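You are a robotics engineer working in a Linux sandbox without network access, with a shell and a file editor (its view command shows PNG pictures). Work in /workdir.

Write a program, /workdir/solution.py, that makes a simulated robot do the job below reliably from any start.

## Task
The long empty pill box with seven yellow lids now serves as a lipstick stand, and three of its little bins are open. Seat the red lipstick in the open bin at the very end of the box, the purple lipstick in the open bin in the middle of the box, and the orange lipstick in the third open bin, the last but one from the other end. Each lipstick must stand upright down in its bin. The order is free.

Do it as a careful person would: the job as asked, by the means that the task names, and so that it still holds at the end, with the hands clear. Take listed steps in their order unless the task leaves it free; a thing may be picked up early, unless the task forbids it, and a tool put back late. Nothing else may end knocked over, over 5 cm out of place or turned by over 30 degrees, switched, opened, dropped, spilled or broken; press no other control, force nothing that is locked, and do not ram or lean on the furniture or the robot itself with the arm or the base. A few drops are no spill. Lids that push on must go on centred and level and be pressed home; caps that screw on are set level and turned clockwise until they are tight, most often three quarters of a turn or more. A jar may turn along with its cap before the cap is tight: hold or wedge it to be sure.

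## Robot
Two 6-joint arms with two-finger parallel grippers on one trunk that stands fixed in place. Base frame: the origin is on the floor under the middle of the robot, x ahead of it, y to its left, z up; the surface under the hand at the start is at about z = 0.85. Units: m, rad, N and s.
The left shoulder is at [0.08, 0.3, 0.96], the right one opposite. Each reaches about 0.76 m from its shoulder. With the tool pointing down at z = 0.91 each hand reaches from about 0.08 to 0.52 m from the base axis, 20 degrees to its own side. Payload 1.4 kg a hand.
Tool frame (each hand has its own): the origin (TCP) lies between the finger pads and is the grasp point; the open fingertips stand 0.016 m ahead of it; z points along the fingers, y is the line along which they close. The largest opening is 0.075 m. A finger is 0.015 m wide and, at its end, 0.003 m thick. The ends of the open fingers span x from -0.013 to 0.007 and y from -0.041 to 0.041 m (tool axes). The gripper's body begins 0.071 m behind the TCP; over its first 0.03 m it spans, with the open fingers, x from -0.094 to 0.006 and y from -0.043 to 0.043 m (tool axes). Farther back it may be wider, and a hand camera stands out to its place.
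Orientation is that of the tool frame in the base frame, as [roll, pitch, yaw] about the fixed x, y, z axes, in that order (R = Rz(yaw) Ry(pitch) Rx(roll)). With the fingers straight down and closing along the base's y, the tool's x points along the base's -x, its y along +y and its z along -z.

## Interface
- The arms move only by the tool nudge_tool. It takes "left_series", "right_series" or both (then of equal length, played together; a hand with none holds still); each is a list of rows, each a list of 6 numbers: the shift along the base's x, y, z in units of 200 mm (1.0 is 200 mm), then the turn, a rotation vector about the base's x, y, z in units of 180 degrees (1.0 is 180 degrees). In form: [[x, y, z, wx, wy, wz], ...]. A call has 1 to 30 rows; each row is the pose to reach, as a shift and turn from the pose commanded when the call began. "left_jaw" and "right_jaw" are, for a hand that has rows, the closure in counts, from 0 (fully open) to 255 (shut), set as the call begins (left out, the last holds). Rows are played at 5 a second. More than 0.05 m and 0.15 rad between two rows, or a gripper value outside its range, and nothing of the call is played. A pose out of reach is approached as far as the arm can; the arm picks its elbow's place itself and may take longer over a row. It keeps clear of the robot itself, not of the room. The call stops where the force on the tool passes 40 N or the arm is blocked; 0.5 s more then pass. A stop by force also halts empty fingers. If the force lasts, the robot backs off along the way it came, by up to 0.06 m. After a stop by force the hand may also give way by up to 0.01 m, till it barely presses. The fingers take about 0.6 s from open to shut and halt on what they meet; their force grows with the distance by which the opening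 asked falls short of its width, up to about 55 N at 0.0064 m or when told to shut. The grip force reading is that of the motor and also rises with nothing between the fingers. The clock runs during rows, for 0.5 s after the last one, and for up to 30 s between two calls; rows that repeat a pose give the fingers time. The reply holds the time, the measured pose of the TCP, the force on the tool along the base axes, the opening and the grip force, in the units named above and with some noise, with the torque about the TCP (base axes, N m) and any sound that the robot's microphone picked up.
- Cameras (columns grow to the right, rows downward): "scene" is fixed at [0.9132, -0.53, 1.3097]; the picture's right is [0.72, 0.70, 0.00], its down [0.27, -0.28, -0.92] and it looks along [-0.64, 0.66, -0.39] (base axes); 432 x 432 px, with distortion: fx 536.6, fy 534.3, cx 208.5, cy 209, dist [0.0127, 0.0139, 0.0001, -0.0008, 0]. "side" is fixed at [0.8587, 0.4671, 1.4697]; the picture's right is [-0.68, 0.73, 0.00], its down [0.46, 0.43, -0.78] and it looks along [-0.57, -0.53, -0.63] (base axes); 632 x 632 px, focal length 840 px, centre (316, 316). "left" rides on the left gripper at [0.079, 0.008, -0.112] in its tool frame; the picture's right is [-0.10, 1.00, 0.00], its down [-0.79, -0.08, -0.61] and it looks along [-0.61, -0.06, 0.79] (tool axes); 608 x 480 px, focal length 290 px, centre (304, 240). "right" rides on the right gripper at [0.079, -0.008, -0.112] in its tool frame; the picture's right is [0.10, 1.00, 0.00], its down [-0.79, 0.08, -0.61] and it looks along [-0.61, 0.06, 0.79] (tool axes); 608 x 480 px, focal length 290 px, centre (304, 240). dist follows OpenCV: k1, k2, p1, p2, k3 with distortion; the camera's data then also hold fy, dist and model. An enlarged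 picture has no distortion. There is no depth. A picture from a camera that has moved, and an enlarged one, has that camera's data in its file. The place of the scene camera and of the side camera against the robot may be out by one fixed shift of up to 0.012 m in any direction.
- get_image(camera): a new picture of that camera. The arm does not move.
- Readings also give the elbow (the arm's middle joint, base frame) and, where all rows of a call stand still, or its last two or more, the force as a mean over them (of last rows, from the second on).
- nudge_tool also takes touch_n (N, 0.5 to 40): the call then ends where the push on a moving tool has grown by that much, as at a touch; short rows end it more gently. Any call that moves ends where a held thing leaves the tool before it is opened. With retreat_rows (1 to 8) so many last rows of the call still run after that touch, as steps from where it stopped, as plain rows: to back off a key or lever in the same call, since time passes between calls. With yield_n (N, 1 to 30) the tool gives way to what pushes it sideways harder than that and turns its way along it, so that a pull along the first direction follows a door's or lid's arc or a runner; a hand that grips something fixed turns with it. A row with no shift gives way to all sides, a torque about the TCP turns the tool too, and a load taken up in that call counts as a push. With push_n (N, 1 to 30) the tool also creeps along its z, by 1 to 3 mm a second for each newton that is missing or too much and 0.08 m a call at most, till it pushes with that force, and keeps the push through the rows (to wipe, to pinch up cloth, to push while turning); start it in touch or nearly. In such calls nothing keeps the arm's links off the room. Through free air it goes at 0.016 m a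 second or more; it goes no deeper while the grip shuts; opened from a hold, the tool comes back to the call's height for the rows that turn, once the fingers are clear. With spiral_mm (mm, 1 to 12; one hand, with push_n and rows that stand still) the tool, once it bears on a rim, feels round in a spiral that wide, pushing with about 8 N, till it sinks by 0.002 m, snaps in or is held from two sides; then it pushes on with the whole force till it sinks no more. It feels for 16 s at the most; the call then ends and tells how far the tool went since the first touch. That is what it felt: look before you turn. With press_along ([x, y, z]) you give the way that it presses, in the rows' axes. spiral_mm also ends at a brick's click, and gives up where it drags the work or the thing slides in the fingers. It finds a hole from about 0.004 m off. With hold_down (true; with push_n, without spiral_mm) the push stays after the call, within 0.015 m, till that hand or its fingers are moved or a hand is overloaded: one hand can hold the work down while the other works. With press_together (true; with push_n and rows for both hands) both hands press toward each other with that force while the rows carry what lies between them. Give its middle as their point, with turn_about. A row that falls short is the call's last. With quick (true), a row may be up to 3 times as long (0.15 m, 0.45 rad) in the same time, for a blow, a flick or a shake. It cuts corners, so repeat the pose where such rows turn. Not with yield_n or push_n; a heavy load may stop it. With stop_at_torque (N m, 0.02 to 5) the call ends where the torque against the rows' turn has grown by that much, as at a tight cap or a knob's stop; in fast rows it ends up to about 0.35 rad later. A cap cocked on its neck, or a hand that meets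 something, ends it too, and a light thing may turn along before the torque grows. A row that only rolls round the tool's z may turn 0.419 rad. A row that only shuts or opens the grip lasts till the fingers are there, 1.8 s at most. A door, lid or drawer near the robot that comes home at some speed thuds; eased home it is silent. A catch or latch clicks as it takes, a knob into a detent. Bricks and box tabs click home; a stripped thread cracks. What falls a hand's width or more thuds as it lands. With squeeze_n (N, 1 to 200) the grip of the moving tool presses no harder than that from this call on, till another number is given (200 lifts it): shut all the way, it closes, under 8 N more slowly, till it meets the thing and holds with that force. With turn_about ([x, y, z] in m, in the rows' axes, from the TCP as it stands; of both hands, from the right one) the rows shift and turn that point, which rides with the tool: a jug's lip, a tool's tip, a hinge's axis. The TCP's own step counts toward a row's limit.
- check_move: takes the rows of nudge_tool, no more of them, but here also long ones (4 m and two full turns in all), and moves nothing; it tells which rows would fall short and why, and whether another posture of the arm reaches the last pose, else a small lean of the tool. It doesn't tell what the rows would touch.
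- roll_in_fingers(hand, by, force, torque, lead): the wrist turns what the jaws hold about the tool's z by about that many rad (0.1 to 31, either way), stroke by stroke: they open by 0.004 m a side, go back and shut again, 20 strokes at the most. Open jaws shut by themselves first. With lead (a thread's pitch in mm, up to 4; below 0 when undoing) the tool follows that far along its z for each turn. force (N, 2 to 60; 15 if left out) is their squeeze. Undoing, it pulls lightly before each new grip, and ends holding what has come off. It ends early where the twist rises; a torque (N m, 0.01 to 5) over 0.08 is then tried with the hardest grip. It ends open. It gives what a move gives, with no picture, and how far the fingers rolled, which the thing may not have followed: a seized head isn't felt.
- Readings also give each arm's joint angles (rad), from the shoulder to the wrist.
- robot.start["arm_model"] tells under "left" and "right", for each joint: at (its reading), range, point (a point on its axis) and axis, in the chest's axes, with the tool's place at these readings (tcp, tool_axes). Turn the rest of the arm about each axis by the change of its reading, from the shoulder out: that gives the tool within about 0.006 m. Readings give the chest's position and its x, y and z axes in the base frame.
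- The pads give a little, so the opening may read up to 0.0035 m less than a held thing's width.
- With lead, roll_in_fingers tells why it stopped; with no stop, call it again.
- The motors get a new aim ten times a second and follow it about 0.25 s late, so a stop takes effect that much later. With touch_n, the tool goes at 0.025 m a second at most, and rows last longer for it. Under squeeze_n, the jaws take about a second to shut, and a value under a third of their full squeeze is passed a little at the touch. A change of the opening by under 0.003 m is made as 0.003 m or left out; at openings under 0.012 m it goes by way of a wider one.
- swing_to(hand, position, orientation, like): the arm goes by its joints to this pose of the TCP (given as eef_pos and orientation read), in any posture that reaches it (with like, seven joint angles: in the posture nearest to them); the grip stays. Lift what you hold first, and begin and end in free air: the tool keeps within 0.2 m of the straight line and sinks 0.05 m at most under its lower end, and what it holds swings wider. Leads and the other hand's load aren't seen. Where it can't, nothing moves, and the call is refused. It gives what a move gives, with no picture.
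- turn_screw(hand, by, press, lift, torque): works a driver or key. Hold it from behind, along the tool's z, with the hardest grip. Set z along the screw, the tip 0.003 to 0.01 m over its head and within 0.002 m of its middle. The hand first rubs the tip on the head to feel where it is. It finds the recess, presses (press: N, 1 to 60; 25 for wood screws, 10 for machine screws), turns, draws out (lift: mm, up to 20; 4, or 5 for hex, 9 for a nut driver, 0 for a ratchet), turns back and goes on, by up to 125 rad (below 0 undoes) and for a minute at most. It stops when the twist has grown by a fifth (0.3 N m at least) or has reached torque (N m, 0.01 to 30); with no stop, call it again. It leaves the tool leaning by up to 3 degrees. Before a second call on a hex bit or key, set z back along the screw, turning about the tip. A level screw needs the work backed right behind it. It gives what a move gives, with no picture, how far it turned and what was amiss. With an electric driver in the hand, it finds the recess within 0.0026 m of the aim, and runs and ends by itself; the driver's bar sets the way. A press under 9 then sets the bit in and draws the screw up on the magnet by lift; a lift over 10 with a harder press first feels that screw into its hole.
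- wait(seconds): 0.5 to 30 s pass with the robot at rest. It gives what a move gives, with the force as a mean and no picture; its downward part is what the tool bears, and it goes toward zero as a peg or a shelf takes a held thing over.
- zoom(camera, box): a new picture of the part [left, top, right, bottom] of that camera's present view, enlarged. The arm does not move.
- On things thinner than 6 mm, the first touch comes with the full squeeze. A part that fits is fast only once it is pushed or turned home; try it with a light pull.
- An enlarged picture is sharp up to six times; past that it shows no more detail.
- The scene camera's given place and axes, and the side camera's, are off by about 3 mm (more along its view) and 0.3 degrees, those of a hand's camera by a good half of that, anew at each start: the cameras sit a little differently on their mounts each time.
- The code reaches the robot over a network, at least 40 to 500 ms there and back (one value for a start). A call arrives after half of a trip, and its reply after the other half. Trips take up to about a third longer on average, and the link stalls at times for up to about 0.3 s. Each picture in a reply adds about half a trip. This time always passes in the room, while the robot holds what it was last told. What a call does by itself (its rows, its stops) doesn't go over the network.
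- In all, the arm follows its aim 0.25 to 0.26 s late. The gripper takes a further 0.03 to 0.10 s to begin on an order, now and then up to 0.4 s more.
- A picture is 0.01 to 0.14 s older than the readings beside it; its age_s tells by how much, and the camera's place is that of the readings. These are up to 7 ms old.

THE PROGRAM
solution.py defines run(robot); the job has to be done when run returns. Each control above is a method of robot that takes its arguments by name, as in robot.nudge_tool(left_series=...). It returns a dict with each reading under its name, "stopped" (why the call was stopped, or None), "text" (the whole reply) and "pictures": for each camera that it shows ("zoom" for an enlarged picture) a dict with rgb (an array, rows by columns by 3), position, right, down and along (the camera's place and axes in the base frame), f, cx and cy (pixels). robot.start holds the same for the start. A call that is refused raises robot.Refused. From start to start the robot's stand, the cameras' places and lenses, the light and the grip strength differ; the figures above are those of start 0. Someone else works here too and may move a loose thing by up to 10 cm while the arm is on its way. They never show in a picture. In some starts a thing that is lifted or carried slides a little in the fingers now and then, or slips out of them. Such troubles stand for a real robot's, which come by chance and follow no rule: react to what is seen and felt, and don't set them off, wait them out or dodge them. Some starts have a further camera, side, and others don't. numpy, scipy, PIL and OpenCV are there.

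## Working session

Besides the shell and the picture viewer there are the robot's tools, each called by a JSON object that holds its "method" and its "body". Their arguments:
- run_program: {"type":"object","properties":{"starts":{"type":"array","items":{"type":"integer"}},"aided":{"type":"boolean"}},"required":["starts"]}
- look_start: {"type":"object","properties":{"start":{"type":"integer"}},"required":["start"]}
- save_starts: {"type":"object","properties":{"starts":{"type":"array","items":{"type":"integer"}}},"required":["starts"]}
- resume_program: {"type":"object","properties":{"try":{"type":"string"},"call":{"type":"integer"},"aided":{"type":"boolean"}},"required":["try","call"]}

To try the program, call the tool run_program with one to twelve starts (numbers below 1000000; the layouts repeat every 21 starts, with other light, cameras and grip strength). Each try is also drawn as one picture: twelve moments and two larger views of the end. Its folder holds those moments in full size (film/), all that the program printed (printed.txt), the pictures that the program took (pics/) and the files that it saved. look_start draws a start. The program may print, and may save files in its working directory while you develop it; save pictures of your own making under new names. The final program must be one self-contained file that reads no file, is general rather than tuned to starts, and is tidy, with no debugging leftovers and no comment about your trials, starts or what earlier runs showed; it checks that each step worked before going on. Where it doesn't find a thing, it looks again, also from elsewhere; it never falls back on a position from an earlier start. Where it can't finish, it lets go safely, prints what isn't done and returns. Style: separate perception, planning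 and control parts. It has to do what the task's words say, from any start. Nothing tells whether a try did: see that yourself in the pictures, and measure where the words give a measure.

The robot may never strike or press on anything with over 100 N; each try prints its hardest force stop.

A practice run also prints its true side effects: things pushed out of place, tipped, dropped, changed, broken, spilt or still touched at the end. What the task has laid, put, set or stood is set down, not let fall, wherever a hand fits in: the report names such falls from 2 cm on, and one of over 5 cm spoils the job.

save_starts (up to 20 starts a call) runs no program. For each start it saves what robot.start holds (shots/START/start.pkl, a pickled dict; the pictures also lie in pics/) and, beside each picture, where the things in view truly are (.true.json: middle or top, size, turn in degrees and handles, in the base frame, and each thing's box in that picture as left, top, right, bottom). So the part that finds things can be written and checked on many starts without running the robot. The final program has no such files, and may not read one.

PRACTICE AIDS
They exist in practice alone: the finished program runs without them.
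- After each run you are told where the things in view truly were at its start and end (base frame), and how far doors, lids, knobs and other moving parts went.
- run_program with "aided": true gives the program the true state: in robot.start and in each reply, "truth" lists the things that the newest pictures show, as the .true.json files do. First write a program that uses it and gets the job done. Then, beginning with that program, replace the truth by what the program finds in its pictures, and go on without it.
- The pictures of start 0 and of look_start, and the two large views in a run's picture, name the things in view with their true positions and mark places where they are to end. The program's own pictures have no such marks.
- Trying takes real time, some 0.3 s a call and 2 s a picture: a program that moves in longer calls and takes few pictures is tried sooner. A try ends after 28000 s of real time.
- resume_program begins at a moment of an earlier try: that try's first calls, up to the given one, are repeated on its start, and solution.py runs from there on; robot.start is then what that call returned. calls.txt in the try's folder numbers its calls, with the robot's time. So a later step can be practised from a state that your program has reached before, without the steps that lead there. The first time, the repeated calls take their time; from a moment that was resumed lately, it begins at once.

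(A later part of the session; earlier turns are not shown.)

{"method": "run_program", "body": {"starts": [81,82,83,84,85,86]}}

```text
start 81: the program ran to its end; ended at 499 s after 257 calls; force stops 0; side effects: none; picture: runs/028_start81/film.png
truly, at the start (base frame, m): red lipstick middle [0.48, 0.12, 0.882], turned -90.0 degrees; monday cell of the morning pill box top [0.58, 0.095, 0.853], turned -90.0 degrees; purple lipstick middle [0.48, 0.0, 0.882], turned -90.0 degrees; thursday cell of the morning pill box top [0.58, 0.0, 0.853], turned -90.0 degrees; orange lipstick middle [0.48, -0.12, 0.882], turned -90.0 degrees; saturday cell of the morning pill box top [0.58, -0.063, 0.853], turned -90.0 degrees; lipstick cap middle [0.48, 0.12, 0.899], turned -90.0 degrees; lipstick cap middle [0.48, -0.12, 0.899], turned -90.0 degrees; cuticle pusher middle [0.655, 0.298, 0.854], turned -86.0 degrees; sunday lid of the morning pill box middle [0.577, -0.095, 0.872], turned to -0.0 degrees (shut 0.0, open 115.0); battery drawer middle [0.571, -0.164, 0.716], slid to 0.0 (shut 0.0, open 0.312); rechargeable battery middle [0.672, -0.259, 0.857], turned 80.0 degrees; monday lid of the morning pill box middle [0.611, 0.095, 0.892], turned to 115.0 degrees (shut 0.0, open 115.0); tuesday lid of the morning pill box middle [0.577, 0.064, 0.872], turned to -0.0 degrees (shut 0.0, open 115.0); rechargeable battery middle [0.672, -0.199, 0.857], turned -82.0 degrees; tongue cleaner middle [0.7, 0.322, 0.854], turned -78.0 degrees
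truly, at the end (base frame, m): red lipstick middle [0.582, 0.095, 0.885], turned -44.0 degrees; monday cell of the morning pill box top [0.581, 0.097, 0.853], turned -89.0 degrees; purple lipstick middle [0.58, 0.004, 0.885], turned -16.0 degrees; thursday cell of the morning pill box top [0.582, 0.002, 0.853], turned -89.0 degrees; orange lipstick middle [0.584, -0.063, 0.885], turned -139.0 degrees; saturday cell of the morning pill box top [0.582, -0.062, 0.853], turned -89.0 degrees; lipstick cap middle [0.582, 0.095, 0.902], turned -44.0 degrees; cuticle pusher middle [0.655, 0.298, 0.854], turned -86.0 degrees; sunday lid of the morning pill box middle [0.579, -0.093, 0.872], turned to -0.0 degrees (shut 0.0, open 115.0); lipstick cap middle [0.584, -0.063, 0.902], turned -139.0 degrees; monday lid of the morning pill box middle [0.612, 0.097, 0.892], turned to 115.0 degrees (shut 0.0, open 115.0); rechargeable battery middle [0.672, -0.259, 0.857], turned 80.0 degrees; tuesday lid of the morning pill box middle [0.578, 0.065, 0.872], turned to -0.0 degrees (shut 0.0, open 115.0); rechargeable battery middle [0.672, -0.199, 0.857], turned -82.0 degrees; rechargeable battery middle [0.688, -0.291, 0.857], turned -70.0 degrees; saturday lid of the morning pill box middle [0.613, -0.061, 0.892], turned to 115.0 degrees (shut 0.0, open 115.0)
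truly, parts that move: sunday lid of the morning pill box turns from 0 (shut) to 115 (open) degrees: -0 at the start, -0 to -0 on the way, -0 at the end; battery drawer slides from 0 (shut) to 312 (open) mm: 0 at the start, 0 to 0 on the way, 0 at the end; monday lid of the morning pill box turns from 0 (shut) to 115 (open) degrees: 115 at the start, 115 to 115 on the way, 115 at the end; tuesday lid of the morning pill box turns from 0 (shut) to 115 (open) degrees: -0 at the start, -0 to -0 on the way, -0 at the end; monday lid of the evening pill box turns from 0 (shut) to 115 (open) degrees: -0 at the start, -0 to -0 on the way, -0 at the end; wednesday lid of the morning pill box turns from 0 (shut) to 115 (open) degrees: -0 at the start, -0 to -0 on the way, -0 at the end; thursday lid of the morning pill box turns from 0 (shut) to 115 (open) degrees: 115 at the start, 115 to 115 on the way, 115 at the end; friday lid of the morning pill box turns from 0 (shut) to 115 (open) degrees: -0 at the start, -0 to -0 on the way, -0 at the end
38 DROP red [-13.3 7.1 0.0]
40 Looking afresh: dropped.
71 DROP purple [-22.7 10.4 0.0]
73 Looking afresh: dropped.
106 DROP orange [-0.8 -9.2 0.0]
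108 Looking afresh: dropped.
235 Looking afresh: the orange lipstick is not where it was.
424 Looking afresh: not seen seated: red.
499 All three lipsticks stand in their bins.

start 82: the program ran to its end; ended at 529 s after 217 calls; force stops 0; side effects: new head was pushed out of place; morning was pushed out of place; thermometer was pushed out of place; picture: runs/028_start82/film.png
truly, at the start (base frame, m): red lipstick middle [0.48, 0.12, 0.882], turned -90.0 degrees; monday cell of the morning pill box top [0.58, 0.095, 0.853], turned -90.0 degrees; purple lipstick middle [0.48, 0.0, 0.882], turned -90.0 degrees; thursday cell of the morning pill box top [0.58, 0.0, 0.853], turned -90.0 degrees; orange lipstick middle [0.48, -0.12, 0.882], turned -90.0 degrees; saturday cell of the morning pill box top [0.58, -0.063, 0.853], turned -90.0 degrees; lipstick cap middle [0.48, -0.12, 0.899], turned -90.0 degrees; lipstick cap middle [0.48, 0.12, 0.899], turned -90.0 degrees; oils drawer middle [0.571, 0.314, 0.716], slid to 0.0 (shut 0.0, open 0.312); cuticle pusher middle [0.655, 0.298, 0.854], turned -86.0 degrees; sunday lid of the morning pill box middle [0.577, -0.095, 0.872], turned to -0.0 degrees (shut 0.0, open 115.0); battery drawer middle [0.571, -0.164, 0.716], slid to 0.0 (shut 0.0, open 0.312); monday lid of the morning pill box middle [0.611, 0.095, 0.892], turned to 115.0 degrees (shut 0.0, open 115.0); tuesday lid of the morning pill box middle [0.577, 0.064, 0.872], turned to -0.0 degrees (shut 0.0, open 115.0); lipstick cap middle [0.48, 0.0, 0.899], turned -90.0 degrees; calcium tablet middle [0.658, -0.467, 0.857], turned -90.0 degrees
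truly, at the end (base frame, m): red lipstick middle [0.764, -0.008, 0.886], turned -33.0 degrees; purple lipstick middle [0.683, -0.046, 0.885], turned 6.0 degrees; thursday cell of the morning pill box top [0.682, -0.046, 0.853], turned -147.0 degrees; orange lipstick middle [0.632, -0.081, 0.885], turned -144.0 degrees; saturday cell of the morning pill box top [0.628, -0.081, 0.853], turned -147.0 degrees; cuticle pusher middle [0.655, 0.298, 0.854], turned -86.0 degrees; sunday lid of the morning pill box middle [0.6, -0.095, 0.872], turned to -0.0 degrees (shut 0.0, open 115.0); rechargeable battery middle [0.672, -0.259, 0.857], turned 80.0 degrees; saturday lid of the morning pill box middle [0.645, -0.107, 0.892], turned to 115.0 degrees (shut 0.0, open 115.0); lipstick cap middle [0.632, -0.081, 0.902], turned -144.0 degrees; rechargeable battery middle [0.672, -0.199, 0.857], turned -82.0 degrees; rechargeable battery middle [0.688, -0.291, 0.857], turned -70.0 degrees; rechargeable battery middle [0.688, -0.229, 0.857], turned -102.0 degrees; tongue cleaner middle [0.7, 0.322, 0.854], turned -78.0 degrees; toothbrush switch middle [0.724, 0.14, 0.947], slid to -0.0 (shut 0.0, open 0.008); blue brush head middle [0.737, 0.14, 1.032], turned -90.0 degrees
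truly, parts that move: oils drawer slides from 0 (shut) to 312 (open) mm: 0 at the start, 0 to 0 on the way, 0 at the end; sunday lid of the morning pill box turns from 0 (shut) to 115 (open) degrees: -0 at the start, -0 to -0 on the way, -0 at the end; battery drawer slides from 0 (shut) to 312 (open) mm: 0 at the start, 0 to 0 on the way, 0 at the end; monday lid of the morning pill box turns from 0 (shut) to 115 (open) degrees: 115 at the start, 115 to 115 on the way, 115 at the end; tuesday lid of the morning pill box turns from 0 (shut) to 115 (open) degrees: -0 at the start, -0 to -0 on the way, -0 at the end; monday lid of the evening pill box turns from 0 (shut) to 115 (open) degrees: -0 at the start, -0 to -0 on the way, -0 at the end; saturday lid of the morning pill box turns from 0 (shut) to 115 (open) degrees: 115 at the start, 115 to 115 on the way, 115 at the end; friday lid of the morning pill box turns from 0 (shut) to 115 (open) degrees: -0 at the start, -0 to -0 on the way, -0 at the end
38 DROP red [-9.1 4.3 0.0]
40 Looking afresh: dropped.
72 DROP purple [1.2 -8.4 0.0]
74 Looking afresh: dropped.
107 DROP orange [-4.4 -10.2 0.0]
109 Looking afresh: dropped.
164 Looking afresh: the red lipstick has moved.
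256 Looking afresh: the red lipstick has moved.
305 Looking afresh: the red lipstick has moved.
363 Looking afresh: the red lipstick has moved.
399 Looking afresh: the red lipstick has moved.
441 Looking afresh: the red lipstick is not where it was.
456 Looking afresh: there is no way to take the red lipstick.
477 Looking afresh: there is no way to take the red lipstick.
518 Looking afresh: the red lipstick is not where it was.
529 Not seated: red.

start 83: the program ran to its end; ended at 529 s after 267 calls; force stops 0; side effects: none; picture: runs/028_start83/film.png
truly, at the start (base frame, m): red lipstick middle [0.48, 0.12, 0.882], turned -90.0 degrees; monday cell of the morning pill box top [0.58, 0.095, 0.853], turned -90.0 degrees; purple lipstick middle [0.48, 0.0, 0.882], turned -90.0 degrees; thursday cell of the morning pill box top [0.58, 0.0, 0.853], turned -90.0 degrees; orange lipstick middle [0.48, -0.12, 0.882], turned -90.0 degrees; saturday cell of the morning pill box top [0.58, -0.063, 0.853], turned -90.0 degrees; lipstick cap middle [0.48, 0.12, 0.899], turned -90.0 degrees; lipstick cap middle [0.48, -0.12, 0.899], turned -90.0 degrees; oils drawer middle [0.571, 0.314, 0.716], slid to 0.0 (shut 0.0, open 0.312); cuticle pusher middle [0.655, 0.298, 0.854], turned -86.0 degrees; sunday lid of the morning pill box middle [0.577, -0.095, 0.872], turned to -0.0 degrees (shut 0.0, open 115.0); battery drawer middle [0.571, -0.164, 0.716], slid to 0.0 (shut 0.0, open 0.312); rechargeable battery middle [0.672, -0.259, 0.857], turned 80.0 degrees; rechargeable battery middle [0.688, -0.291, 0.857], turned -70.0 degrees; rechargeable battery middle [0.672, -0.199, 0.857], turned -82.0 degrees; monday lid of the morning pill box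 middle [0.611, 0.095, 0.892], turned to 115.0 degrees (shut 0.0, open 115.0)
truly, at the end (base frame, m): red lipstick middle [0.587, 0.09, 0.885], turned 68.0 degrees; monday cell of the morning pill box top [0.587, 0.092, 0.853], turned -74.0 degrees; purple lipstick middle [0.613, 0.001, 0.885], turned -20.0 degrees; thursday cell of the morning pill box top [0.613, 0.0, 0.853], turned -74.0 degrees; orange lipstick middle [0.629, -0.059, 0.885], turned -22.0 degrees; saturday cell of the morning pill box top [0.631, -0.06, 0.853], turned -74.0 degrees; lipstick cap middle [0.587, 0.09, 0.902], turned 68.0 degrees; cuticle pusher middle [0.655, 0.298, 0.854], turned -86.0 degrees; monday lid of the morning pill box middle [0.617, 0.1, 0.892], turned to 115.0 degrees (shut 0.0, open 115.0); rechargeable battery middle [0.672, -0.259, 0.857], turned 80.0 degrees; rechargeable battery middle [0.688, -0.291, 0.857], turned -70.0 degrees; rechargeable battery middle [0.672, -0.199, 0.857], turned -82.0 degrees; tuesday lid of the morning pill box middle [0.592, 0.06, 0.872], turned to -0.0 degrees (shut 0.0, open 115.0); rechargeable battery middle [0.688, -0.229, 0.857], turned -102.0 degrees; calcium tablet middle [0.658, -0.467, 0.857], turned -90.0 degrees; sunday lid of the morning pill box middle [0.637, -0.092, 0.872], turned to -0.0 degrees (shut 0.0, open 115.0)
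truly, parts that move: oils drawer slides from 0 (shut) to 312 (open) mm: 0 at the start, 0 to 0 on the way, 0 at the end; sunday lid of the morning pill box turns from 0 (shut) to 115 (open) degrees: -0 at the start, -0 to -0 on the way, -0 at the end; battery drawer slides from 0 (shut) to 312 (open) mm: 0 at the start, 0 to 0 on the way, 0 at the end; monday lid of the morning pill box turns from 0 (shut) to 115 (open) degrees: 115 at the start, 115 to 115 on the way, 115 at the end; tuesday lid of the morning pill box turns from 0 (shut) to 115 (open) degrees: -0 at the start, -0 to -0 on the way, -0 at the end; wednesday lid of the morning pill box turns from 0 (shut) to 115 (open) degrees: -0 at the start, -0 to -0 on the way, -0 at the end; thursday lid of the morning pill box turns from 0 (shut) to 115 (open) degrees: 115 at the start, 115 to 115 on the way, 115 at the end; friday lid of the morning pill box turns from 0 (shut) to 115 (open) degrees: -0 at the start, -0 to -0 on the way, -0 at the end
37 DROP red [-14.4 -11.1 0.0]
39 Looking afresh: dropped.
70 DROP purple [-12.4 9.0 0.0]
72 Looking afresh: dropped.
113 DROP orange [-4.3 -13.9 0.0]
115 Looking afresh: dropped.
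161 Looking afresh: the purple lipstick is not where it was.
223 Looking afresh: the orange lipstick has moved.
289 Looking afresh: there is no way to take the purple lipstick.
368 Looking afresh: not seen seated: red.
529 All three lipsticks stand in their bins.

start 84: the program ran to its end; ended at 243 s after 113 calls; force stops 0; side effects: none; picture: runs/028_start84/film.png
truly, at the start (base frame, m): red lipstick middle [0.48, 0.17, 0.882], turned -90.0 degrees; monday cell of the morning pill box top [0.58, 0.145, 0.853], turned -90.0 degrees; purple lipstick middle [0.48, 0.05, 0.882], turned -90.0 degrees; thursday cell of the morning pill box top [0.58, 0.05, 0.853], turned -90.0 degrees; orange lipstick middle [0.48, -0.07, 0.882], turned -90.0 degrees; saturday cell of the morning pill box top [0.58, -0.013, 0.853], turned -90.0 degrees; lipstick cap middle [0.48, 0.17, 0.899], turned -90.0 degrees; lipstick cap middle [0.48, -0.07, 0.899], turned -90.0 degrees; oils drawer middle [0.571, 0.364, 0.716], slid to 0.0 (shut 0.0, open 0.312); monday lid of the evening pill box middle [0.466, -0.555, 0.872], turned to -0.0 degrees (shut 0.0, open 115.0); tuesday lid of the morning pill box middle [0.577, 0.114, 0.872], turned to -0.0 degrees (shut 0.0, open 115.0); lipstick cap middle [0.48, 0.05, 0.899], turned -90.0 degrees; cuticle pusher middle [0.655, 0.348, 0.854], turned -86.0 degrees; monday lid of the morning pill box middle [0.611, 0.145, 0.892], turned to 115.0 degrees (shut 0.0, open 115.0); wednesday lid of the morning pill box middle [0.577, 0.082, 0.872], turned to -0.0 degrees (shut 0.0, open 115.0); tuesday lid of the evening pill box middle [0.466, -0.586, 0.872], turned to -0.0 degrees (shut 0.0, open 115.0)
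truly, at the end (base frame, m): red lipstick middle [0.582, 0.146, 0.885], turned -72.0 degrees; monday cell of the morning pill box top [0.586, 0.146, 0.853], turned -91.0 degrees; purple lipstick middle [0.583, 0.05, 0.885], turned -94.0 degrees; thursday cell of the morning pill box top [0.584, 0.051, 0.853], turned -91.0 degrees; orange lipstick middle [0.583, -0.012, 0.885], turned -98.0 degrees; saturday cell of the morning pill box top [0.582, -0.012, 0.853], turned -91.0 degrees; lipstick cap middle [0.582, 0.146, 0.902], turned -72.0 degrees; monday lid of the morning pill box middle [0.617, 0.145, 0.892], turned to 115.0 degrees (shut 0.0, open 115.0); tuesday lid of the morning pill box middle [0.582, 0.115, 0.872], turned to -0.0 degrees (shut 0.0, open 115.0); wednesday lid of the morning pill box middle [0.581, 0.083, 0.872], turned to -0.0 degrees (shut 0.0, open 115.0); cuticle pusher middle [0.655, 0.348, 0.854], turned -86.0 degrees; monday lid of the evening pill box middle [0.466, -0.555, 0.872], turned to -0.0 degrees (shut 0.0, open 115.0); lipstick cap middle [0.583, 0.05, 0.902], turned -94.0 degrees; calcium tablet middle [0.658, -0.417, 0.857], turned -90.0 degrees; rechargeable battery middle [0.672, -0.209, 0.857], turned 80.0 degrees; toothbrush switch middle [0.724, 0.19, 0.947], slid to -0.0 (shut 0.0, open 0.008)
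truly, parts that move: oils drawer slides from 0 (shut) to 312 (open) mm: 0 at the start, 0 to 0 on the way, 0 at the end; monday lid of the evening pill box turns from 0 (shut) to 115 (open) degrees: -0 at the start, -0 to -0 on the way, -0 at the end; tuesday lid of the morning pill box turns from 0 (shut) to 115 (open) degrees: -0 at the start, -0 to -0 on the way, -0 at the end; monday lid of the morning pill box turns from 0 (shut) to 115 (open) degrees: 115 at the start, 115 to 115 on the way, 115 at the end; wednesday lid of the morning pill box turns from 0 (shut) to 115 (open) degrees: -0 at the start, -0 to -0 on the way, -0 at the end; tuesday lid of the evening pill box turns from 0 (shut) to 115 (open) degrees: -0 at the start, -0 to -0 on the way, -0 at the end; battery drawer slides from 0 (shut) to 312 (open) mm: 0 at the start, 0 to 0 on the way, 0 at the end; thursday lid of the morning pill box turns from 0 (shut) to 115 (open) degrees: 115 at the start, 115 to 115 on the way, 115 at the end
40 DROP red [0.2 -4.4 0.0]
42 Looking afresh: dropped.
77 DROP purple [-8.5 10.7 0.0]
79 Looking afresh: dropped.
118 DROP orange [-0.2 -8.4 0.0]
120 Looking afresh: dropped.
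148 Looking afresh: the purple lipstick is not where it was.
243 All three lipsticks stand in their bins.

start 85: the program ran to its end; ended at 529 s after 281 calls; force stops 0; side effects: none; picture: runs/028_start85/film.png
truly, at the start (base frame, m): red lipstick middle [0.53, 0.12, 0.882], turned -90.0 degrees; monday cell of the morning pill box top [0.63, 0.095, 0.853], turned -90.0 degrees; purple lipstick middle [0.53, 0.0, 0.882], turned -90.0 degrees; thursday cell of the morning pill box top [0.63, 0.0, 0.853], turned -90.0 degrees; orange lipstick middle [0.53, -0.12, 0.882], turned -90.0 degrees; saturday cell of the morning pill box top [0.63, -0.063, 0.853], turned -90.0 degrees; lipstick cap middle [0.53, -0.12, 0.899], turned -90.0 degrees; lipstick cap middle [0.53, 0.12, 0.899], turned -90.0 degrees; oils drawer middle [0.621, 0.314, 0.716], slid to 0.0 (shut 0.0, open 0.312); sunday lid of the morning pill box middle [0.627, -0.095, 0.872], turned to -0.0 degrees (shut 0.0, open 115.0); battery drawer middle [0.621, -0.164, 0.716], slid to 0.0 (shut 0.0, open 0.312); cuticle pusher middle [0.705, 0.298, 0.854], turned -86.0 degrees; lipstick cap middle [0.53, 0.0, 0.899], turned -90.0 degrees; monday lid of the evening pill box middle [0.516, -0.605, 0.872], turned to -0.0 degrees (shut 0.0, open 115.0); tuesday lid of the morning pill box middle [0.627, 0.064, 0.872], turned to -0.0 degrees (shut 0.0, open 115.0); monday lid of the morning pill box middle [0.661, 0.095, 0.892], turned to 115.0 degrees (shut 0.0, open 115.0)
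truly, at the end (base frame, m): red lipstick middle [0.633, 0.094, 0.885], turned -90.0 degrees; monday cell of the morning pill box top [0.632, 0.094, 0.853], turned -90.0 degrees; purple lipstick middle [0.63, 0.003, 0.885], turned -148.0 degrees; thursday cell of the morning pill box top [0.631, -0.001, 0.853], turned -90.0 degrees; orange lipstick middle [0.629, -0.064, 0.885], turned -109.0 degrees; saturday cell of the morning pill box top [0.63, -0.064, 0.853], turned -90.0 degrees; lipstick cap middle [0.633, 0.094, 0.902], turned -90.0 degrees; sunday lid of the morning pill box middle [0.627, -0.096, 0.872], turned to -0.0 degrees (shut 0.0, open 115.0); lipstick cap middle [0.629, -0.064, 0.902], turned -109.0 degrees; cuticle pusher middle [0.705, 0.298, 0.854], turned -86.0 degrees; monday lid of the morning pill box middle [0.662, 0.094, 0.892], turned to 115.0 degrees (shut 0.0, open 115.0); tuesday lid of the morning pill box middle [0.628, 0.063, 0.872], turned to -0.0 degrees (shut 0.0, open 115.0); saturday lid of the morning pill box middle [0.661, -0.064, 0.892], turned to 115.0 degrees (shut 0.0, open 115.0); rechargeable battery middle [0.722, -0.259, 0.857], turned 80.0 degrees; friday lid of the morning pill box middle [0.627, -0.032, 0.872], turned to -0.0 degrees (shut 0.0, open 115.0); rechargeable battery middle [0.722, -0.199, 0.857], turned -82.0 degrees
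truly, parts that move: oils drawer slides from 0 (shut) to 312 (open) mm: 0 at the start, 0 to 0 on the way, 0 at the end; sunday lid of the morning pill box turns from 0 (shut) to 115 (open) degrees: -0 at the start, -0 to -0 on the way, -0 at the end; battery drawer slides from 0 (shut) to 312 (open) mm: 0 at the start, 0 to 0 on the way, 0 at the end; monday lid of the evening pill box turns from 0 (shut) to 115 (open) degrees: -0 at the start, -0 to -0 on the way, -0 at the end; tuesday lid of the morning pill box turns from 0 (shut) to 115 (open) degrees: -0 at the start, -0 to -0 on the way, -0 at the end; monday lid of the morning pill box turns from 0 (shut) to 115 (open) degrees: 115 at the start, 115 to 115 on the way, 115 at the end; friday lid of the morning pill box turns from 0 (shut) to 115 (open) degrees: -0 at the start, -0 to -0 on the way, -0 at the end; saturday lid of the morning pill box turns from 0 (shut) to 115 (open) degrees: 115 at the start, 115 to 115 on the way, 115 at the end
38 DROP red [-6.7 -5.0 0.0]
40 Looking afresh: dropped.
73 DROP purple [-24.6 -11.9 0.0]
75 Looking afresh: dropped.
109 DROP orange [3.1 -13.3 0.0]
112 Looking afresh: dropped.
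259 Looking afresh: stopped in row 5 (right hand): the held thing left the tool; the commanded pose is now the measured one.
330 Looking afresh: the orange lipstick has moved.
350 Looking afresh: the orange lipstick is not where it was.
381 Looking afresh: the fingers do not get round the orange lipstick.
529 All three lipsticks stand in their bins.

start 86: the program ran to its end; ended at 1525 s after 604 calls; force stops 0; side effects: none; picture: runs/028_start86/film.png
truly, at the start (base frame, m): red lipstick middle [0.48, 0.12, 0.882], turned -90.0 degrees; monday cell of the morning pill box top [0.58, 0.095, 0.853], turned -90.0 degrees; purple lipstick middle [0.48, 0.0, 0.882], turned -90.0 degrees; thursday cell of the morning pill box top [0.58, 0.0, 0.853], turned -90.0 degrees; orange lipstick middle [0.48, -0.12, 0.882], turned -90.0 degrees; saturday cell of the morning pill box top [0.58, -0.063, 0.853], turned -90.0 degrees; lipstick cap middle [0.48, 0.12, 0.899], turned -90.0 degrees; lipstick cap middle [0.48, -0.12, 0.899], turned -90.0 degrees; oils drawer middle [0.571, 0.314, 0.716], slid to 0.0 (shut 0.0, open 0.312); cuticle pusher middle [0.655, 0.298, 0.854], turned -86.0 degrees; sunday lid of the morning pill box middle [0.577, -0.095, 0.872], turned to -0.0 degrees (shut 0.0, open 115.0); battery drawer middle [0.571, -0.164, 0.716], slid to 0.0 (shut 0.0, open 0.312); monday lid of the morning pill box middle [0.611, 0.095, 0.892], turned to 115.0 degrees (shut 0.0, open 115.0); tuesday lid of the morning pill box middle [0.577, 0.064, 0.872], turned to -0.0 degrees (shut 0.0, open 115.0); lipstick cap middle [0.48, 0.0, 0.899], turned -90.0 degrees; saturday lid of the morning pill box middle [0.611, -0.063, 0.892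], turned to 115.0 degrees (shut 0.0, open 115.0)
truly, at the end (base frame, m): red lipstick middle [0.526, 0.058, 0.86], turned 111.0 degrees; monday cell of the morning pill box top [0.584, 0.095, 0.853], turned -91.0 degrees; purple lipstick middle [0.575, -0.001, 0.885], turned -168.0 degrees; thursday cell of the morning pill box top [0.582, 0.0, 0.853], turned -91.0 degrees; orange lipstick middle [0.58, -0.064, 0.885], turned 34.0 degrees; saturday cell of the morning pill box top [0.581, -0.063, 0.853], turned -91.0 degrees; sunday lid of the morning pill box middle [0.577, -0.095, 0.872], turned to -0.0 degrees (shut 0.0, open 115.0); lipstick cap middle [0.58, -0.064, 0.902], turned 34.0 degrees; cuticle pusher middle [0.655, 0.298, 0.854], turned -86.0 degrees; rechargeable battery middle [0.672, -0.259, 0.857], turned 80.0 degrees; lipstick cap middle [0.51, 0.051, 0.86], turned 111.0 degrees; monday lid of the morning pill box middle [0.614, 0.095, 0.892], turned to 115.0 degrees (shut 0.0, open 115.0); rechargeable battery middle [0.672, -0.199, 0.857], turned -82.0 degrees; rechargeable battery middle [0.688, -0.291, 0.857], turned -70.0 degrees; tuesday lid of the morning pill box middle [0.58, 0.064, 0.872], turned to -0.0 degrees (shut 0.0, open 115.0); saturday lid of the morning pill box middle [0.612, -0.064, 0.892], turned to 115.0 degrees (shut 0.0, open 115.0)
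truly, parts that move: oils drawer slides from 0 (shut) to 312 (open) mm: 0 at the start, 0 to 0 on the way, 0 at the end; sunday lid of the morning pill box turns from 0 (shut) to 115 (open) degrees: -0 at the start, -0 to -0 on the way, -0 at the end; battery drawer slides from 0 (shut) to 312 (open) mm: 0 at the start, 0 to 0 on the way, 0 at the end; monday lid of the morning pill box turns from 0 (shut) to 115 (open) degrees: 115 at the start, 115 to 115 on the way, 115 at the end; tuesday lid of the morning pill box turns from 0 (shut) to 115 (open) degrees: -0 at the start, -0 to -0 on the way, -0 at the end; saturday lid of the morning pill box turns from 0 (shut) to 115 (open) degrees: 115 at the start, 115 to 115 on the way, 115 at the end; friday lid of the morning pill box turns from 0 (shut) to 115 (open) degrees: -0 at the start, -0 to -0 on the way, -0 at the end; wednesday lid of the morning pill box turns from 0 (shut) to 115 (open) degrees: -0 at the start, -0 to -0 on the way, -0 at the end
55 DROP red [-21.0 -12.1 0.0]
57 Looking afresh: dropped.
94 DROP purple [-15.5 -9.8 0.0]
97 Looking afresh: dropped.
135 DROP orange [-23.5 -4.3 0.0]
138 Looking afresh: dropped.
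186 Looking afresh: the box does not show under the hand.
336 Looking afresh: the box does not show under the hand.
482 Looking afresh: the box does not show under the hand.
563 Looking afresh: the box does not show under the hand.
641 Looking afresh: the box does not show under the hand.
721 Looking afresh: the box does not show under the hand.
803 Looking afresh: the box does not show under the hand.
885 Looking afresh: the box does not show under the hand.
970 Looking afresh: the box does not show under the hand.
1053 Looking afresh: the box does not show under the hand.
1136 Looking afresh: the box does not show under the hand.
1225 Looking afresh: the box does not show under the hand.
1315 Looking afresh: the box does not show under the hand.
1397 Looking afresh: the box does not show under the hand.
1484 Looking afresh: the box does not show under the hand.
1525 Not seated: red.
```

```bash
cd /workdir/dev; ls; cat sm.sh; ls ../runs | tail -20; wc -l sol.py
```

```text
boxhand2.pkl
build.sh
col.py
common.py
gen_prop.py
kin0.py
mk.sh
p0_head.py
p1_percept.py
p1_percept_b.py
p2_plan.py
p3_control.py
p4_task.py
props.pkl
replay.py
sm.sh
sol.py
sol_v13.py
sol_v14.py
sol_v15.py
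sol_v16.py
sol_v17.py
t_110.py
t_110b.py
t_110c.py
t_awk.py
t_box2.py
t_boxfix.py
t_boxhand.py
t_cal.py
t_cmd.py
t_far.py
t_glare.py
t_held.py
t_hist.py
t_hue.py
t_insp.py
t_lag.py
t_lag2.py
t_lag3.py
t_lag4.py
t_lag5.py
t_lipcol.py
t_lipfix.py
t_liphand.py
t_lipv.py
t_miss.py
t_park.py
t_plan.py
t_plan2.py
t_plan3.py
t_plan4.py
t_plan5.py
t_prop.py
t_prop2.py
t_reach.py
t_reg.py
t_shape.py
t_track.py
t_v1.py
t_v2.py
t_view.py
wrap.py
x_awk.py
x_drop.py
x_drop2.py
x_lag.py
x_lean.py
x_moved.py
x_res.py
x_sync.py
#!/bin/sh
# short summary of runs
for r in "$@"; do echo "== $r"; grep -E "PICK|PUT|PRINT|noted|Trace|Error" $r/trace.txt | grep -v "dropped" | sed 's/Looking afresh: //; s/op 0.050 //' | cut -c1-125; done
024_start101
024_start102
024_start103
024_start104
024_start105
024_start106
024_start107
024_start108
024_start109
024_start110
024_start111
025_start110
026_start110
027_start110
028_start81
028_start82
028_start83
028_start84
028_start85
028_start86
1399 sol.py
```

```bash
cd /workdir/dev; cat p0_head.py p1_percept.py
```

```text
"""Seat three lipsticks upright in the three open bins of the yellow-lidded pill box.

Perception fits models of the box and the lipsticks to single pictures.  Planning picks an arm
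and hand poses that are in reach and clear of things.  Control steers by what the hand's own
camera sees, because the hand lies some way off its readings.
"""
from dataclasses import dataclass
from itertools import combinations, product

import cv2
import numpy as np
from scipy.spatial.transform import Rotation

UP = np.array([0.0, 0.0, 1.0])
TABLE_Z = 0.85
WORK_MIDDLE = np.array([0.55, 0.0, TABLE_Z])  # of the counter that both hands reach

# The lipstick, measured from its foot: a coloured base under a black cap.
RADIUS, SEAM, LENGTH = 0.0104, 0.028, 0.070

# The box in its own frame: x across it toward the hinges, y along it, z up from the counter.
BOX_HALF = np.array([0.020, 0.112])
BIN_PITCH, BIN_FLOOR, BIN_HALF = 0.03175, 0.003, np.array([0.018, 0.0147])
HINGE, LID_OPEN = np.array([0.020, 0.0, 0.0213]), np.radians(115)
LID_SPAN, LID_WIDTH, LID_THICKNESS, LID_TOP = (-0.0457, -0.001), 0.0291, 0.0025, 0.0232

# Each lipstick's bin, counted from the middle toward the end whose last bin is open.
BIN_OF = {"red": 3, "purple": 0, "orange": -2}


def unit(v):
    return v / np.linalg.norm(v, axis=-1, keepdims=True)


def turn(rotation_vector):
    return Rotation.from_rotvec(rotation_vector).as_matrix()


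def turn_of(matrix):
    return Rotation.from_matrix(matrix).as_rotvec()


def turn_between(a, b):
    """The shortest rotation that takes direction a to direction b."""
    axis = np.cross(a, b)
    size = np.linalg.norm(axis)
    return turn(axis / size * np.arctan2(size, a @ b)) if size > 1e-9 else np.eye(3)


def angle_between(a, b):
    return np.degrees(np.arccos(np.clip(a @ b, -1, 1)))


def heading(angle):
    return np.array([np.cos(angle), np.sin(angle), 0.0])


@dataclass(frozen=True)
class Pose:
    """A rigid placement: R holds the axes as columns, p the origin."""
    R: np.ndarray
    p: np.ndarray

    def __matmul__(self, other):
        return Pose(self.R @ other.R, self.R @ other.p + self.p)

    def __call__(self, points):
        return np.asarray(points) @ self.R.T + self.p

    def inverse(self):
        return Pose(self.R.T, -self.R.T @ self.p)

    def shifted(self, by):
        return Pose(self.R, self.p + by)

    def redirected(self, axis, origin):
        """The nearest pose that has this z and this origin."""
        return Pose(turn_between(self.z, axis) @ self.R, np.asarray(origin, float))

    @property
    def z(self):
        return self.R[:, 2]


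def pose_along(axis, origin):
    """A pose whose z is the given axis and whose y is level."""
    y = unit(np.cross(UP, axis + [1e-9, 0, 0]))
    return Pose(np.column_stack([np.cross(y, axis), y, axis]), np.asarray(origin, float))


# ----------------------------------------------------------------------------------------------
# Perception
# ----------------------------------------------------------------------------------------------

def ramp(value, low, high):
    return np.clip((value - low) / (high - low), 0, 1)


def white_gains(rgb):
    """Channel gains that make the pale, nearly grey parts of a picture neutral."""
    pixels = rgb[::4, ::4].reshape(-1, 3).astype(np.float32)
    top = pixels.max(axis=1)
    pale = (top > np.median(top)) & (top < 250) & (pixels.min(axis=1) > 0.6 * top)
    if pale.sum() < 200:
        return np.ones(3, np.float32)
    white = np.median(pixels[pale], axis=0)
    return white[1] / white


def colour_maps(rgb):
    """For each colour that matters, how surely each pixel has it (0 to 1)."""
    smooth = cv2.GaussianBlur(rgb, (0, 0), 0.7)
    hue, saturation, value = cv2.split(cv2.cvtColor(smooth, cv2.COLOR_RGB2HSV))
    chroma = saturation * value
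    glare = ramp(value, 0.6, 0.85)  # where red clips, orange looks yellower
    vivid = ramp(saturation, 0.3, 0.45)

    def hue_in(low, high, soft):
        off = np.abs((hue - (low + high) / 2 + 180) % 360 - 180)
        return ramp((high - low) / 2 - off, -soft, soft)

    return {
        "yellow": hue_in(34 + 13 * glare, 85, 3) * ramp(chroma, 0.09, 0.16),
        "red": hue_in(-22, 9.5, 2) * vivid * ramp(chroma, 0.05, 0.1),
        "orange": hue_in(9.5, 25 + 20 * glare, 2) * vivid * ramp(chroma, 0.1, 0.16),
        "purple": hue_in(262, 332, 5) * ramp(saturation, 0.1, 0.22) * ramp(chroma, 0.025, 0.05),
        "black": ramp(-value, -0.36, -0.22) * ramp(-chroma, -0.11, -0.06),
        "dull": ramp(-value, -0.55, -0.35) * ramp(-chroma, -0.13, -0.08),
        "dark": -np.log(np.maximum(value, 0) + 0.1),
        "other cap": np.zeros(value.shape, bool),  # filled in by the scene, which knows where they are
    }


class View:
    """A picture with its colours sorted, and the pinhole camera that took it."""

    def __init__(self, picture, gains=None):
        self.f = float(picture["f"])
        self.centre = np.array([picture["cx"], picture["cy"]], float) - 0.5
        rgb = np.asarray(picture["rgb"])
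        if picture.get("dist") is not None:
            def matrix(fy):
                return np.array([[self.f, 0, self.centre[0]], [0, fy, self.centre[1]], [0, 0, 1]])
            rgb = cv2.undistort(rgb, matrix(picture.get("fy", self.f)),
                                np.asarray(picture["dist"], float), None, matrix(self.f))
        self.gains = white_gains(rgb) if gains is None else gains
        self.rgb = (rgb * (self.gains / 255)).astype(np.float32)
        self.size = np.array(rgb.shape[1::-1])
        self.colours = colour_maps(self.rgb)
        axes = np.column_stack([picture["right"], picture["down"], picture["along"]])
        self.camera = Pose(Rotation.from_matrix(axes).as_matrix(), np.array(picture["position"], float))

    def depth(self, points):
        return (np.asarray(points) - self.camera.p) @ self.camera.z

    def project(self, points):
        local = (np.asarray(points) - self.camera.p) @ self.camera.R
        return local[..., :2] / np.maximum(local[..., 2:], 1e-3) * self.f + self.centre

    def rays(self, pixels):
        """Directions through the pixels, scaled to unit depth."""
        flat = (np.asarray(pixels, float) - self.centre) / self.f
        return np.concatenate([flat, np.ones_like(flat[..., :1])], axis=-1) @ self.camera.R.T

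    def at_height(self, pixels, z):
        rays = self.rays(pixels)
        return self.camera.p + rays * (z - self.camera.p[2]) / np.minimum(rays[..., 2:], -1e-6)

    def contains(self, pixels, margin=0):
        return np.all((pixels >= margin) & (pixels <= self.size - 1 - margin), axis=-1)

    def lookup(self, colour, pixels):
        """The colour's map at the nearest pixels; zero outside the picture."""
        index = np.clip(np.rint(pixels), 0, self.size - 1).astype(int)
        return self.colours[colour][index[..., 1], index[..., 0]] * self.contains(pixels)


def outline(view, corners, spacing):
    """Points along the outline of a convex body, with outward normals in the picture."""
    pixels = view.project(corners)
    ring = cv2.convexHull(pixels.astype(np.float32), returnPoints=False).ravel()
    points, normals = [np.zeros((0, 3))], [np.zeros((0, 2))]
    for a, b in zip(ring, np.roll(ring, -1)):
        edge = pixels[b] - pixels[a]
        length = np.linalg.norm(edge)
        count = min(int(length / spacing + 0.7), 40)
        if count:
            share = (np.arange(count)[:, None] + 0.5) / count
            normal = np.array([edge[1], -edge[0]]) / length
            normal *= np.sign(normal @ (pixels[a] - pixels.mean(axis=0)))
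            points.append(corners[a] + share * (corners[b] - corners[a]))
            normals.append(np.tile(normal, (count, 1)))
    return np.concatenate(points), np.concatenate(normals)


def paint(view, bodies):
    """The mask of the pixels that convex bodies cover."""
    mask = np.zeros(view.size[::-1], np.uint8)
    for corners in bodies:
        if view.depth(corners).min() > 0.02:
            hull = cv2.convexHull(view.project(corners).astype(np.float32))
            cv2.fillConvexPoly(mask, np.rint(hull * 16).astype(np.int32), 1, shift=4)
    return mask.astype(bool)


def find_edges(view, colour, pixels, normals, reach):
    """How far along each normal the colour ends (pixels), and whether such an end is there."""
    def along(image, offsets):
        grid = (pixels[:, None] + offsets[..., None] * normals[:, None]).astype(np.float32)
        return cv2.remap(image, grid[..., 0], grid[..., 1], cv2.INTER_LINEAR,
                         borderMode=cv2.BORDER_REPLICATE)

    offsets = np.arange(-reach - 3, reach + 4, dtype=float)
    member = along(view.colours[colour], offsets[None])
    sums = member[:, :-2] + member[:, 1:-1] + member[:, 2:]
    drop = (sums[:, :-4] - sums[:, 4:]) / 3
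    best = np.argmax(drop - 0.25 * np.abs(offsets[3:-3]) / reach, axis=1)
    found = drop[np.arange(len(best)), best] > 0.45
    edge = offsets[3:-3][best]
    window = np.linspace(-2.5, 2.5, 11)
    for _ in range(2):
        profile = along(view.rgb, edge[:, None] + window)
        inner, outer = profile[:, :1], profile[:, -1:]
        contrast = ((inner - outer) ** 2).sum(axis=2) + 1e-6
        inside = np.clip(((profile - outer) * (inner - outer)).sum(axis=2) / contrast, 0, 1)
        edge = edge + np.clip(0.5 * (inside.sum(axis=1) - 0.5) - 2.5, -1.2, 1.2)
    return edge, found & view.contains(pixels + edge[:, None] * normals, 3)


def fit_outline(view, model, guess, stiffness, reaches):
    """Move a model until its outline lies on the picture's colour edges.

    model(pose) lists (colour, points, normals).  stiffness (6 x 6, inverse covariance of shift
    and turn) ties the pose to the guess.  Returns the pose and the share of edges that agree.
    """
    pose, swell, agree = guess, 0.0, 0.0
    for reach in reaches:
        slopes, gaps, tried = [], [], 0
        for colour, points, normals in model(pose):
            pixels = view.project(points)
            seen = view.contains(pixels, 3) & (view.depth(points) > 0.02)
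            if not seen.any():
                continue
            points, normals, pixels = points[seen], normals[seen], pixels[seen]
            edge, found = find_edges(view, colour, pixels, normals, reach)
            lean = -((pixels - view.centre) * normals).sum(axis=1, keepdims=True) / view.f
            pull = np.hstack([normals, lean]) @ view.camera.R.T * view.f / view.depth(points)[:, None]
            slope = np.hstack([pull, np.cross(points - pose.p, pull), np.ones((len(pull), 1))])
            slopes.append(slope[found])
            gaps.append(edge[found] - swell)
            tried += len(found)
        if sum(map(len, gaps)) < 8:
            return pose, 0.0
        slope, gap = np.concatenate(slopes), np.concatenate(gaps)
        tie = np.zeros((7, 7))
        tie[:6, :6], tie[6, 6] = stiffness, 20.0
        strayed = np.r_[pose.p - guess.p, turn_of(pose.R @ guess.R.T), swell]
        step = np.zeros(7)
        for scale in np.geomspace(reach, max(reach / 6, 0.6), 5):
            weight = 1 / (1 + ((gap - slope @ step) / scale) ** 2) ** 2 / max(scale, 1.0) ** 2
            step = np.linalg.solve(slope.T @ (slope * weight[:, None]) + tie,
                                   slope.T @ (gap * weight) - tie @ strayed)
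        pose = Pose(turn(step[3:6]) @ pose.R, pose.p + step[:3])
        swell += step[6]
        agree = (np.abs(gap - slope @ step) < 1.5).sum() / tried
    return pose, agree


def stiffness_of(shift, angle, axes=np.eye(3)):
    """Inverse covariance from the play along (m) and about (degrees) the given axes."""
    matrix = np.zeros((6, 6))
    matrix[:3, :3] = axes @ np.diag(1 / np.square(shift * np.ones(3))) @ axes.T
    matrix[3:, 3:] = axes @ np.diag(1 / np.square(np.radians(angle) * np.ones(3))) @ axes.T
    return matrix


def best_apart(scores, places, count, apart):
    """Indices of the best scores whose places lie apart from each other."""
    chosen, scores = [], np.array(scores, float)
    while len(chosen) < count and np.isfinite(scores).any():
        chosen.append(int(np.argmax(scores)))
        scores[np.linalg.norm(places - places[chosen[-1]], axis=1) < apart] = -np.inf
    return chosen


def in_workspace(points):
    return (points[..., 0] > 0.2) & (points[..., 0] < 0.9) & (np.abs(points[..., 1]) < 0.55)


@dataclass(frozen=True)
class Box:
    """The pill box; way (+1 or -1) tells toward which end of its y the last bin is open."""
    pose: Pose
    way: int

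    def seat(self, colour):
        """The pose of a lipstick that stands in the middle of this colour's bin."""
        return Pose(self.pose.R, self.pose([0.0, self.way * BIN_OF[colour] * BIN_PITCH, BIN_FLOOR]))

    def covers(self, point):
        return np.all(np.abs(self.pose.inverse()(point)[:2]) < BOX_HALF)

    def hinge(self, index, is_open):
        """The frame of a lid: at its hinge, with the box's axes while it is shut."""
        place = HINGE + [0, self.way * index * BIN_PITCH, 0]
        return self.pose @ Pose(turn([0, LID_OPEN * is_open, 0]), place)

    def lids(self, swell=0.0):
        top = LID_TOP - HINGE[2]
        corners = list(product((LID_SPAN[0] - swell, LID_SPAN[1] + swell),
                               (-LID_WIDTH / 2 - swell, LID_WIDTH / 2 + swell),
                               (top - LID_THICKNESS - swell, top + swell)))
        return [self.hinge(i, i in BIN_OF.values())(corners) for i in range(-3, 4)]

    def probes(self):
        """Points that should look yellow, and points that mostly should not."""
        face = list(product((-0.039, -0.007), (-0.009, 0.009), (0.002,)))
        yes = [self.hinge(i, i in BIN_OF.values())(face) for i in range(-3, 4)]
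        no = [self.hinge(i, i not in BIN_OF.values())([(-0.036, 0, 0), (-0.022, 0, 0)])
              for i in range(-3, 4)]
        no += [self.hinge(i, False)([(-0.058, 0, 0)]) for i in range(-3, 4)]
        no += [self.hinge(i, False)([(-0.023, 0, 0)]) for i in (-4, 4)]
        return np.concatenate(yes), np.concatenate(no)

    def hides(self, view, points):
        """Which points lie down in a bin, out of the camera's sight."""
        local, eye = self.pose.inverse()(points), self.pose.inverse()(view.camera.p)
        rim = LID_TOP + 0.001
        within = np.all(np.abs(local[:, :2]) < BOX_HALF, axis=1) & (local[:, 2] < rim)
        share = (rim - local[:, 2:]) / np.maximum(eye[2] - local[:, 2:], 1e-6)
        crossing = local + share * (eye - local)
        crossing[:, 1] -= np.rint(local[:, 1] / BIN_PITCH) * BIN_PITCH
        return within & np.any(np.abs(crossing[:, :2]) > BIN_HALF, axis=1)


def in_front(view):
    """Pixels that show the hand or a lipstick, which may stand before what is sought."""
    return np.maximum.reduce([view.colours[name] for name in ("black", *BIN_OF)]) > 0.4


def box_match(view, box):
    """How well the lids explain the yellow around them (0 to 1)."""
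    lids, yellow = paint(view, box.lids()), view.colours["yellow"] > 0.5
    hit = (lids & yellow).sum()
    missed = (lids & ~yellow & ~in_front(view)).sum()
    extra = (paint(view, box.lids(swell=0.008)) & yellow & ~lids).sum()
    shown = sum(view.lookup("yellow", view.project(box.probes()[0])).reshape(7, 4).max(axis=1) > 0.5)
    return hit / max(hit + missed + extra, 1) * min(shown / 4, 1)


def fit_box(view, box, stiffness):
    """Refine a guess of the box; returns it with its match."""
    blocked = cv2.dilate(in_front(view).astype(np.uint8), np.ones((3, 3), np.uint8)).astype(bool)

    def model(pose):
        lids = [lid for lid in Box(pose, box.way).lids() if view.depth(lid).min() > 0.03]
        if not lids:
            return []
        points, normals = map(np.concatenate, zip(*(outline(view, lid, 3.0) for lid in lids)))
        taken = paint(view, lids) | blocked
        free = np.ones(len(points), bool)
        for offset in (2.0, 4.0):
            beyond = np.clip(np.rint(view.project(points) + offset * normals), 0, view.size - 1)
            free &= ~taken[beyond[:, 1].astype(int), beyond[:, 0].astype(int)]
        return [("yellow", points[free], normals[free])]

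    lid_pixels = LID_WIDTH * view.f / max(view.depth(box.pose.p), 0.1)
    widest = int(np.clip(0.3 * lid_pixels, 5, 20))
    reaches = [widest, widest, widest, (widest + 3) // 2, (widest + 3) // 2, 4, 3, 3]
    box = Box(fit_outline(view, model, box.pose, stiffness, reaches)[0], box.way)
    return box, box_match(view, box)


def guess_boxes(view, heights, ways):
    """Likely level placements of the box, with the counter at any of these heights."""
    rows, columns = np.nonzero(view.colours["yellow"][::2, ::2] > 0.7)
    yaws = np.radians(np.arange(0, 360, 5))
    turns = turn(yaws[:, None] * UP)
    guesses, scores = [], []
    for z in heights:
        spots = view.at_height(2.0 * np.column_stack([columns, rows]), z + LID_TOP)
        cells, votes = np.unique(np.rint(spots[in_workspace(spots), :2] / 0.008), axis=0,
                                 return_counts=True)
        spots = 0.008 * cells[np.argsort(-votes)[:500]]
        spots = np.column_stack([spots, np.full(len(spots), z)])
        for way, shut_lid in product(ways, (1, -1)):
            yes, no = Box(Pose(np.eye(3), np.zeros(3)), way).probes()
            anchor = np.array([HINGE[0] + np.mean(LID_SPAN), way * shut_lid * BIN_PITCH, 0])
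            for R in turns if len(spots) else ():
                origins = spots - R @ anchor
                score = (view.lookup("yellow", view.project(origins[:, None] + yes @ R.T)).mean(axis=1)
                         - view.lookup("yellow", view.project(origins[:, None] + no @ R.T)).mean(axis=1))
                guesses.append(Box(Pose(R, origins[np.argmax(score)]), way))
                scores.append(score.max())
    if not guesses:
        return []
    places = np.array([np.r_[g.pose.p, 0.08 * g.pose.R[:2, 0], g.way] for g in guesses])
    return [guesses[i] for i in best_apart(scores, places, 8, 0.014)]


def find_box(view, play, expected=None):
    """The box in this view, or None; play is the doubt in the camera's tilt (degrees).

    Away from where it is expected, it takes a better match to be believed.
    """
    stiffness = stiffness_of(0.05, [play, play, 20])
    best, to_beat = None, 0.7
    if expected is not None:
        box, match = fit_box(view, expected, stiffness)
        if match > 0.8:
            return box
        if match > to_beat:
            best = box
        to_beat = 0.8
    heights = np.array([0, -0.015, 0.015, -0.03, 0.03]) if play > 1 else np.zeros(1)
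    for guess in guess_boxes(view, TABLE_Z + heights, (1, -1) if expected is None else (expected.way,)):
        box, match = fit_box(view, guess, stiffness)
        if match > to_beat:
            best, to_beat = box, match
        if match > 0.88:
            break
    return best
```

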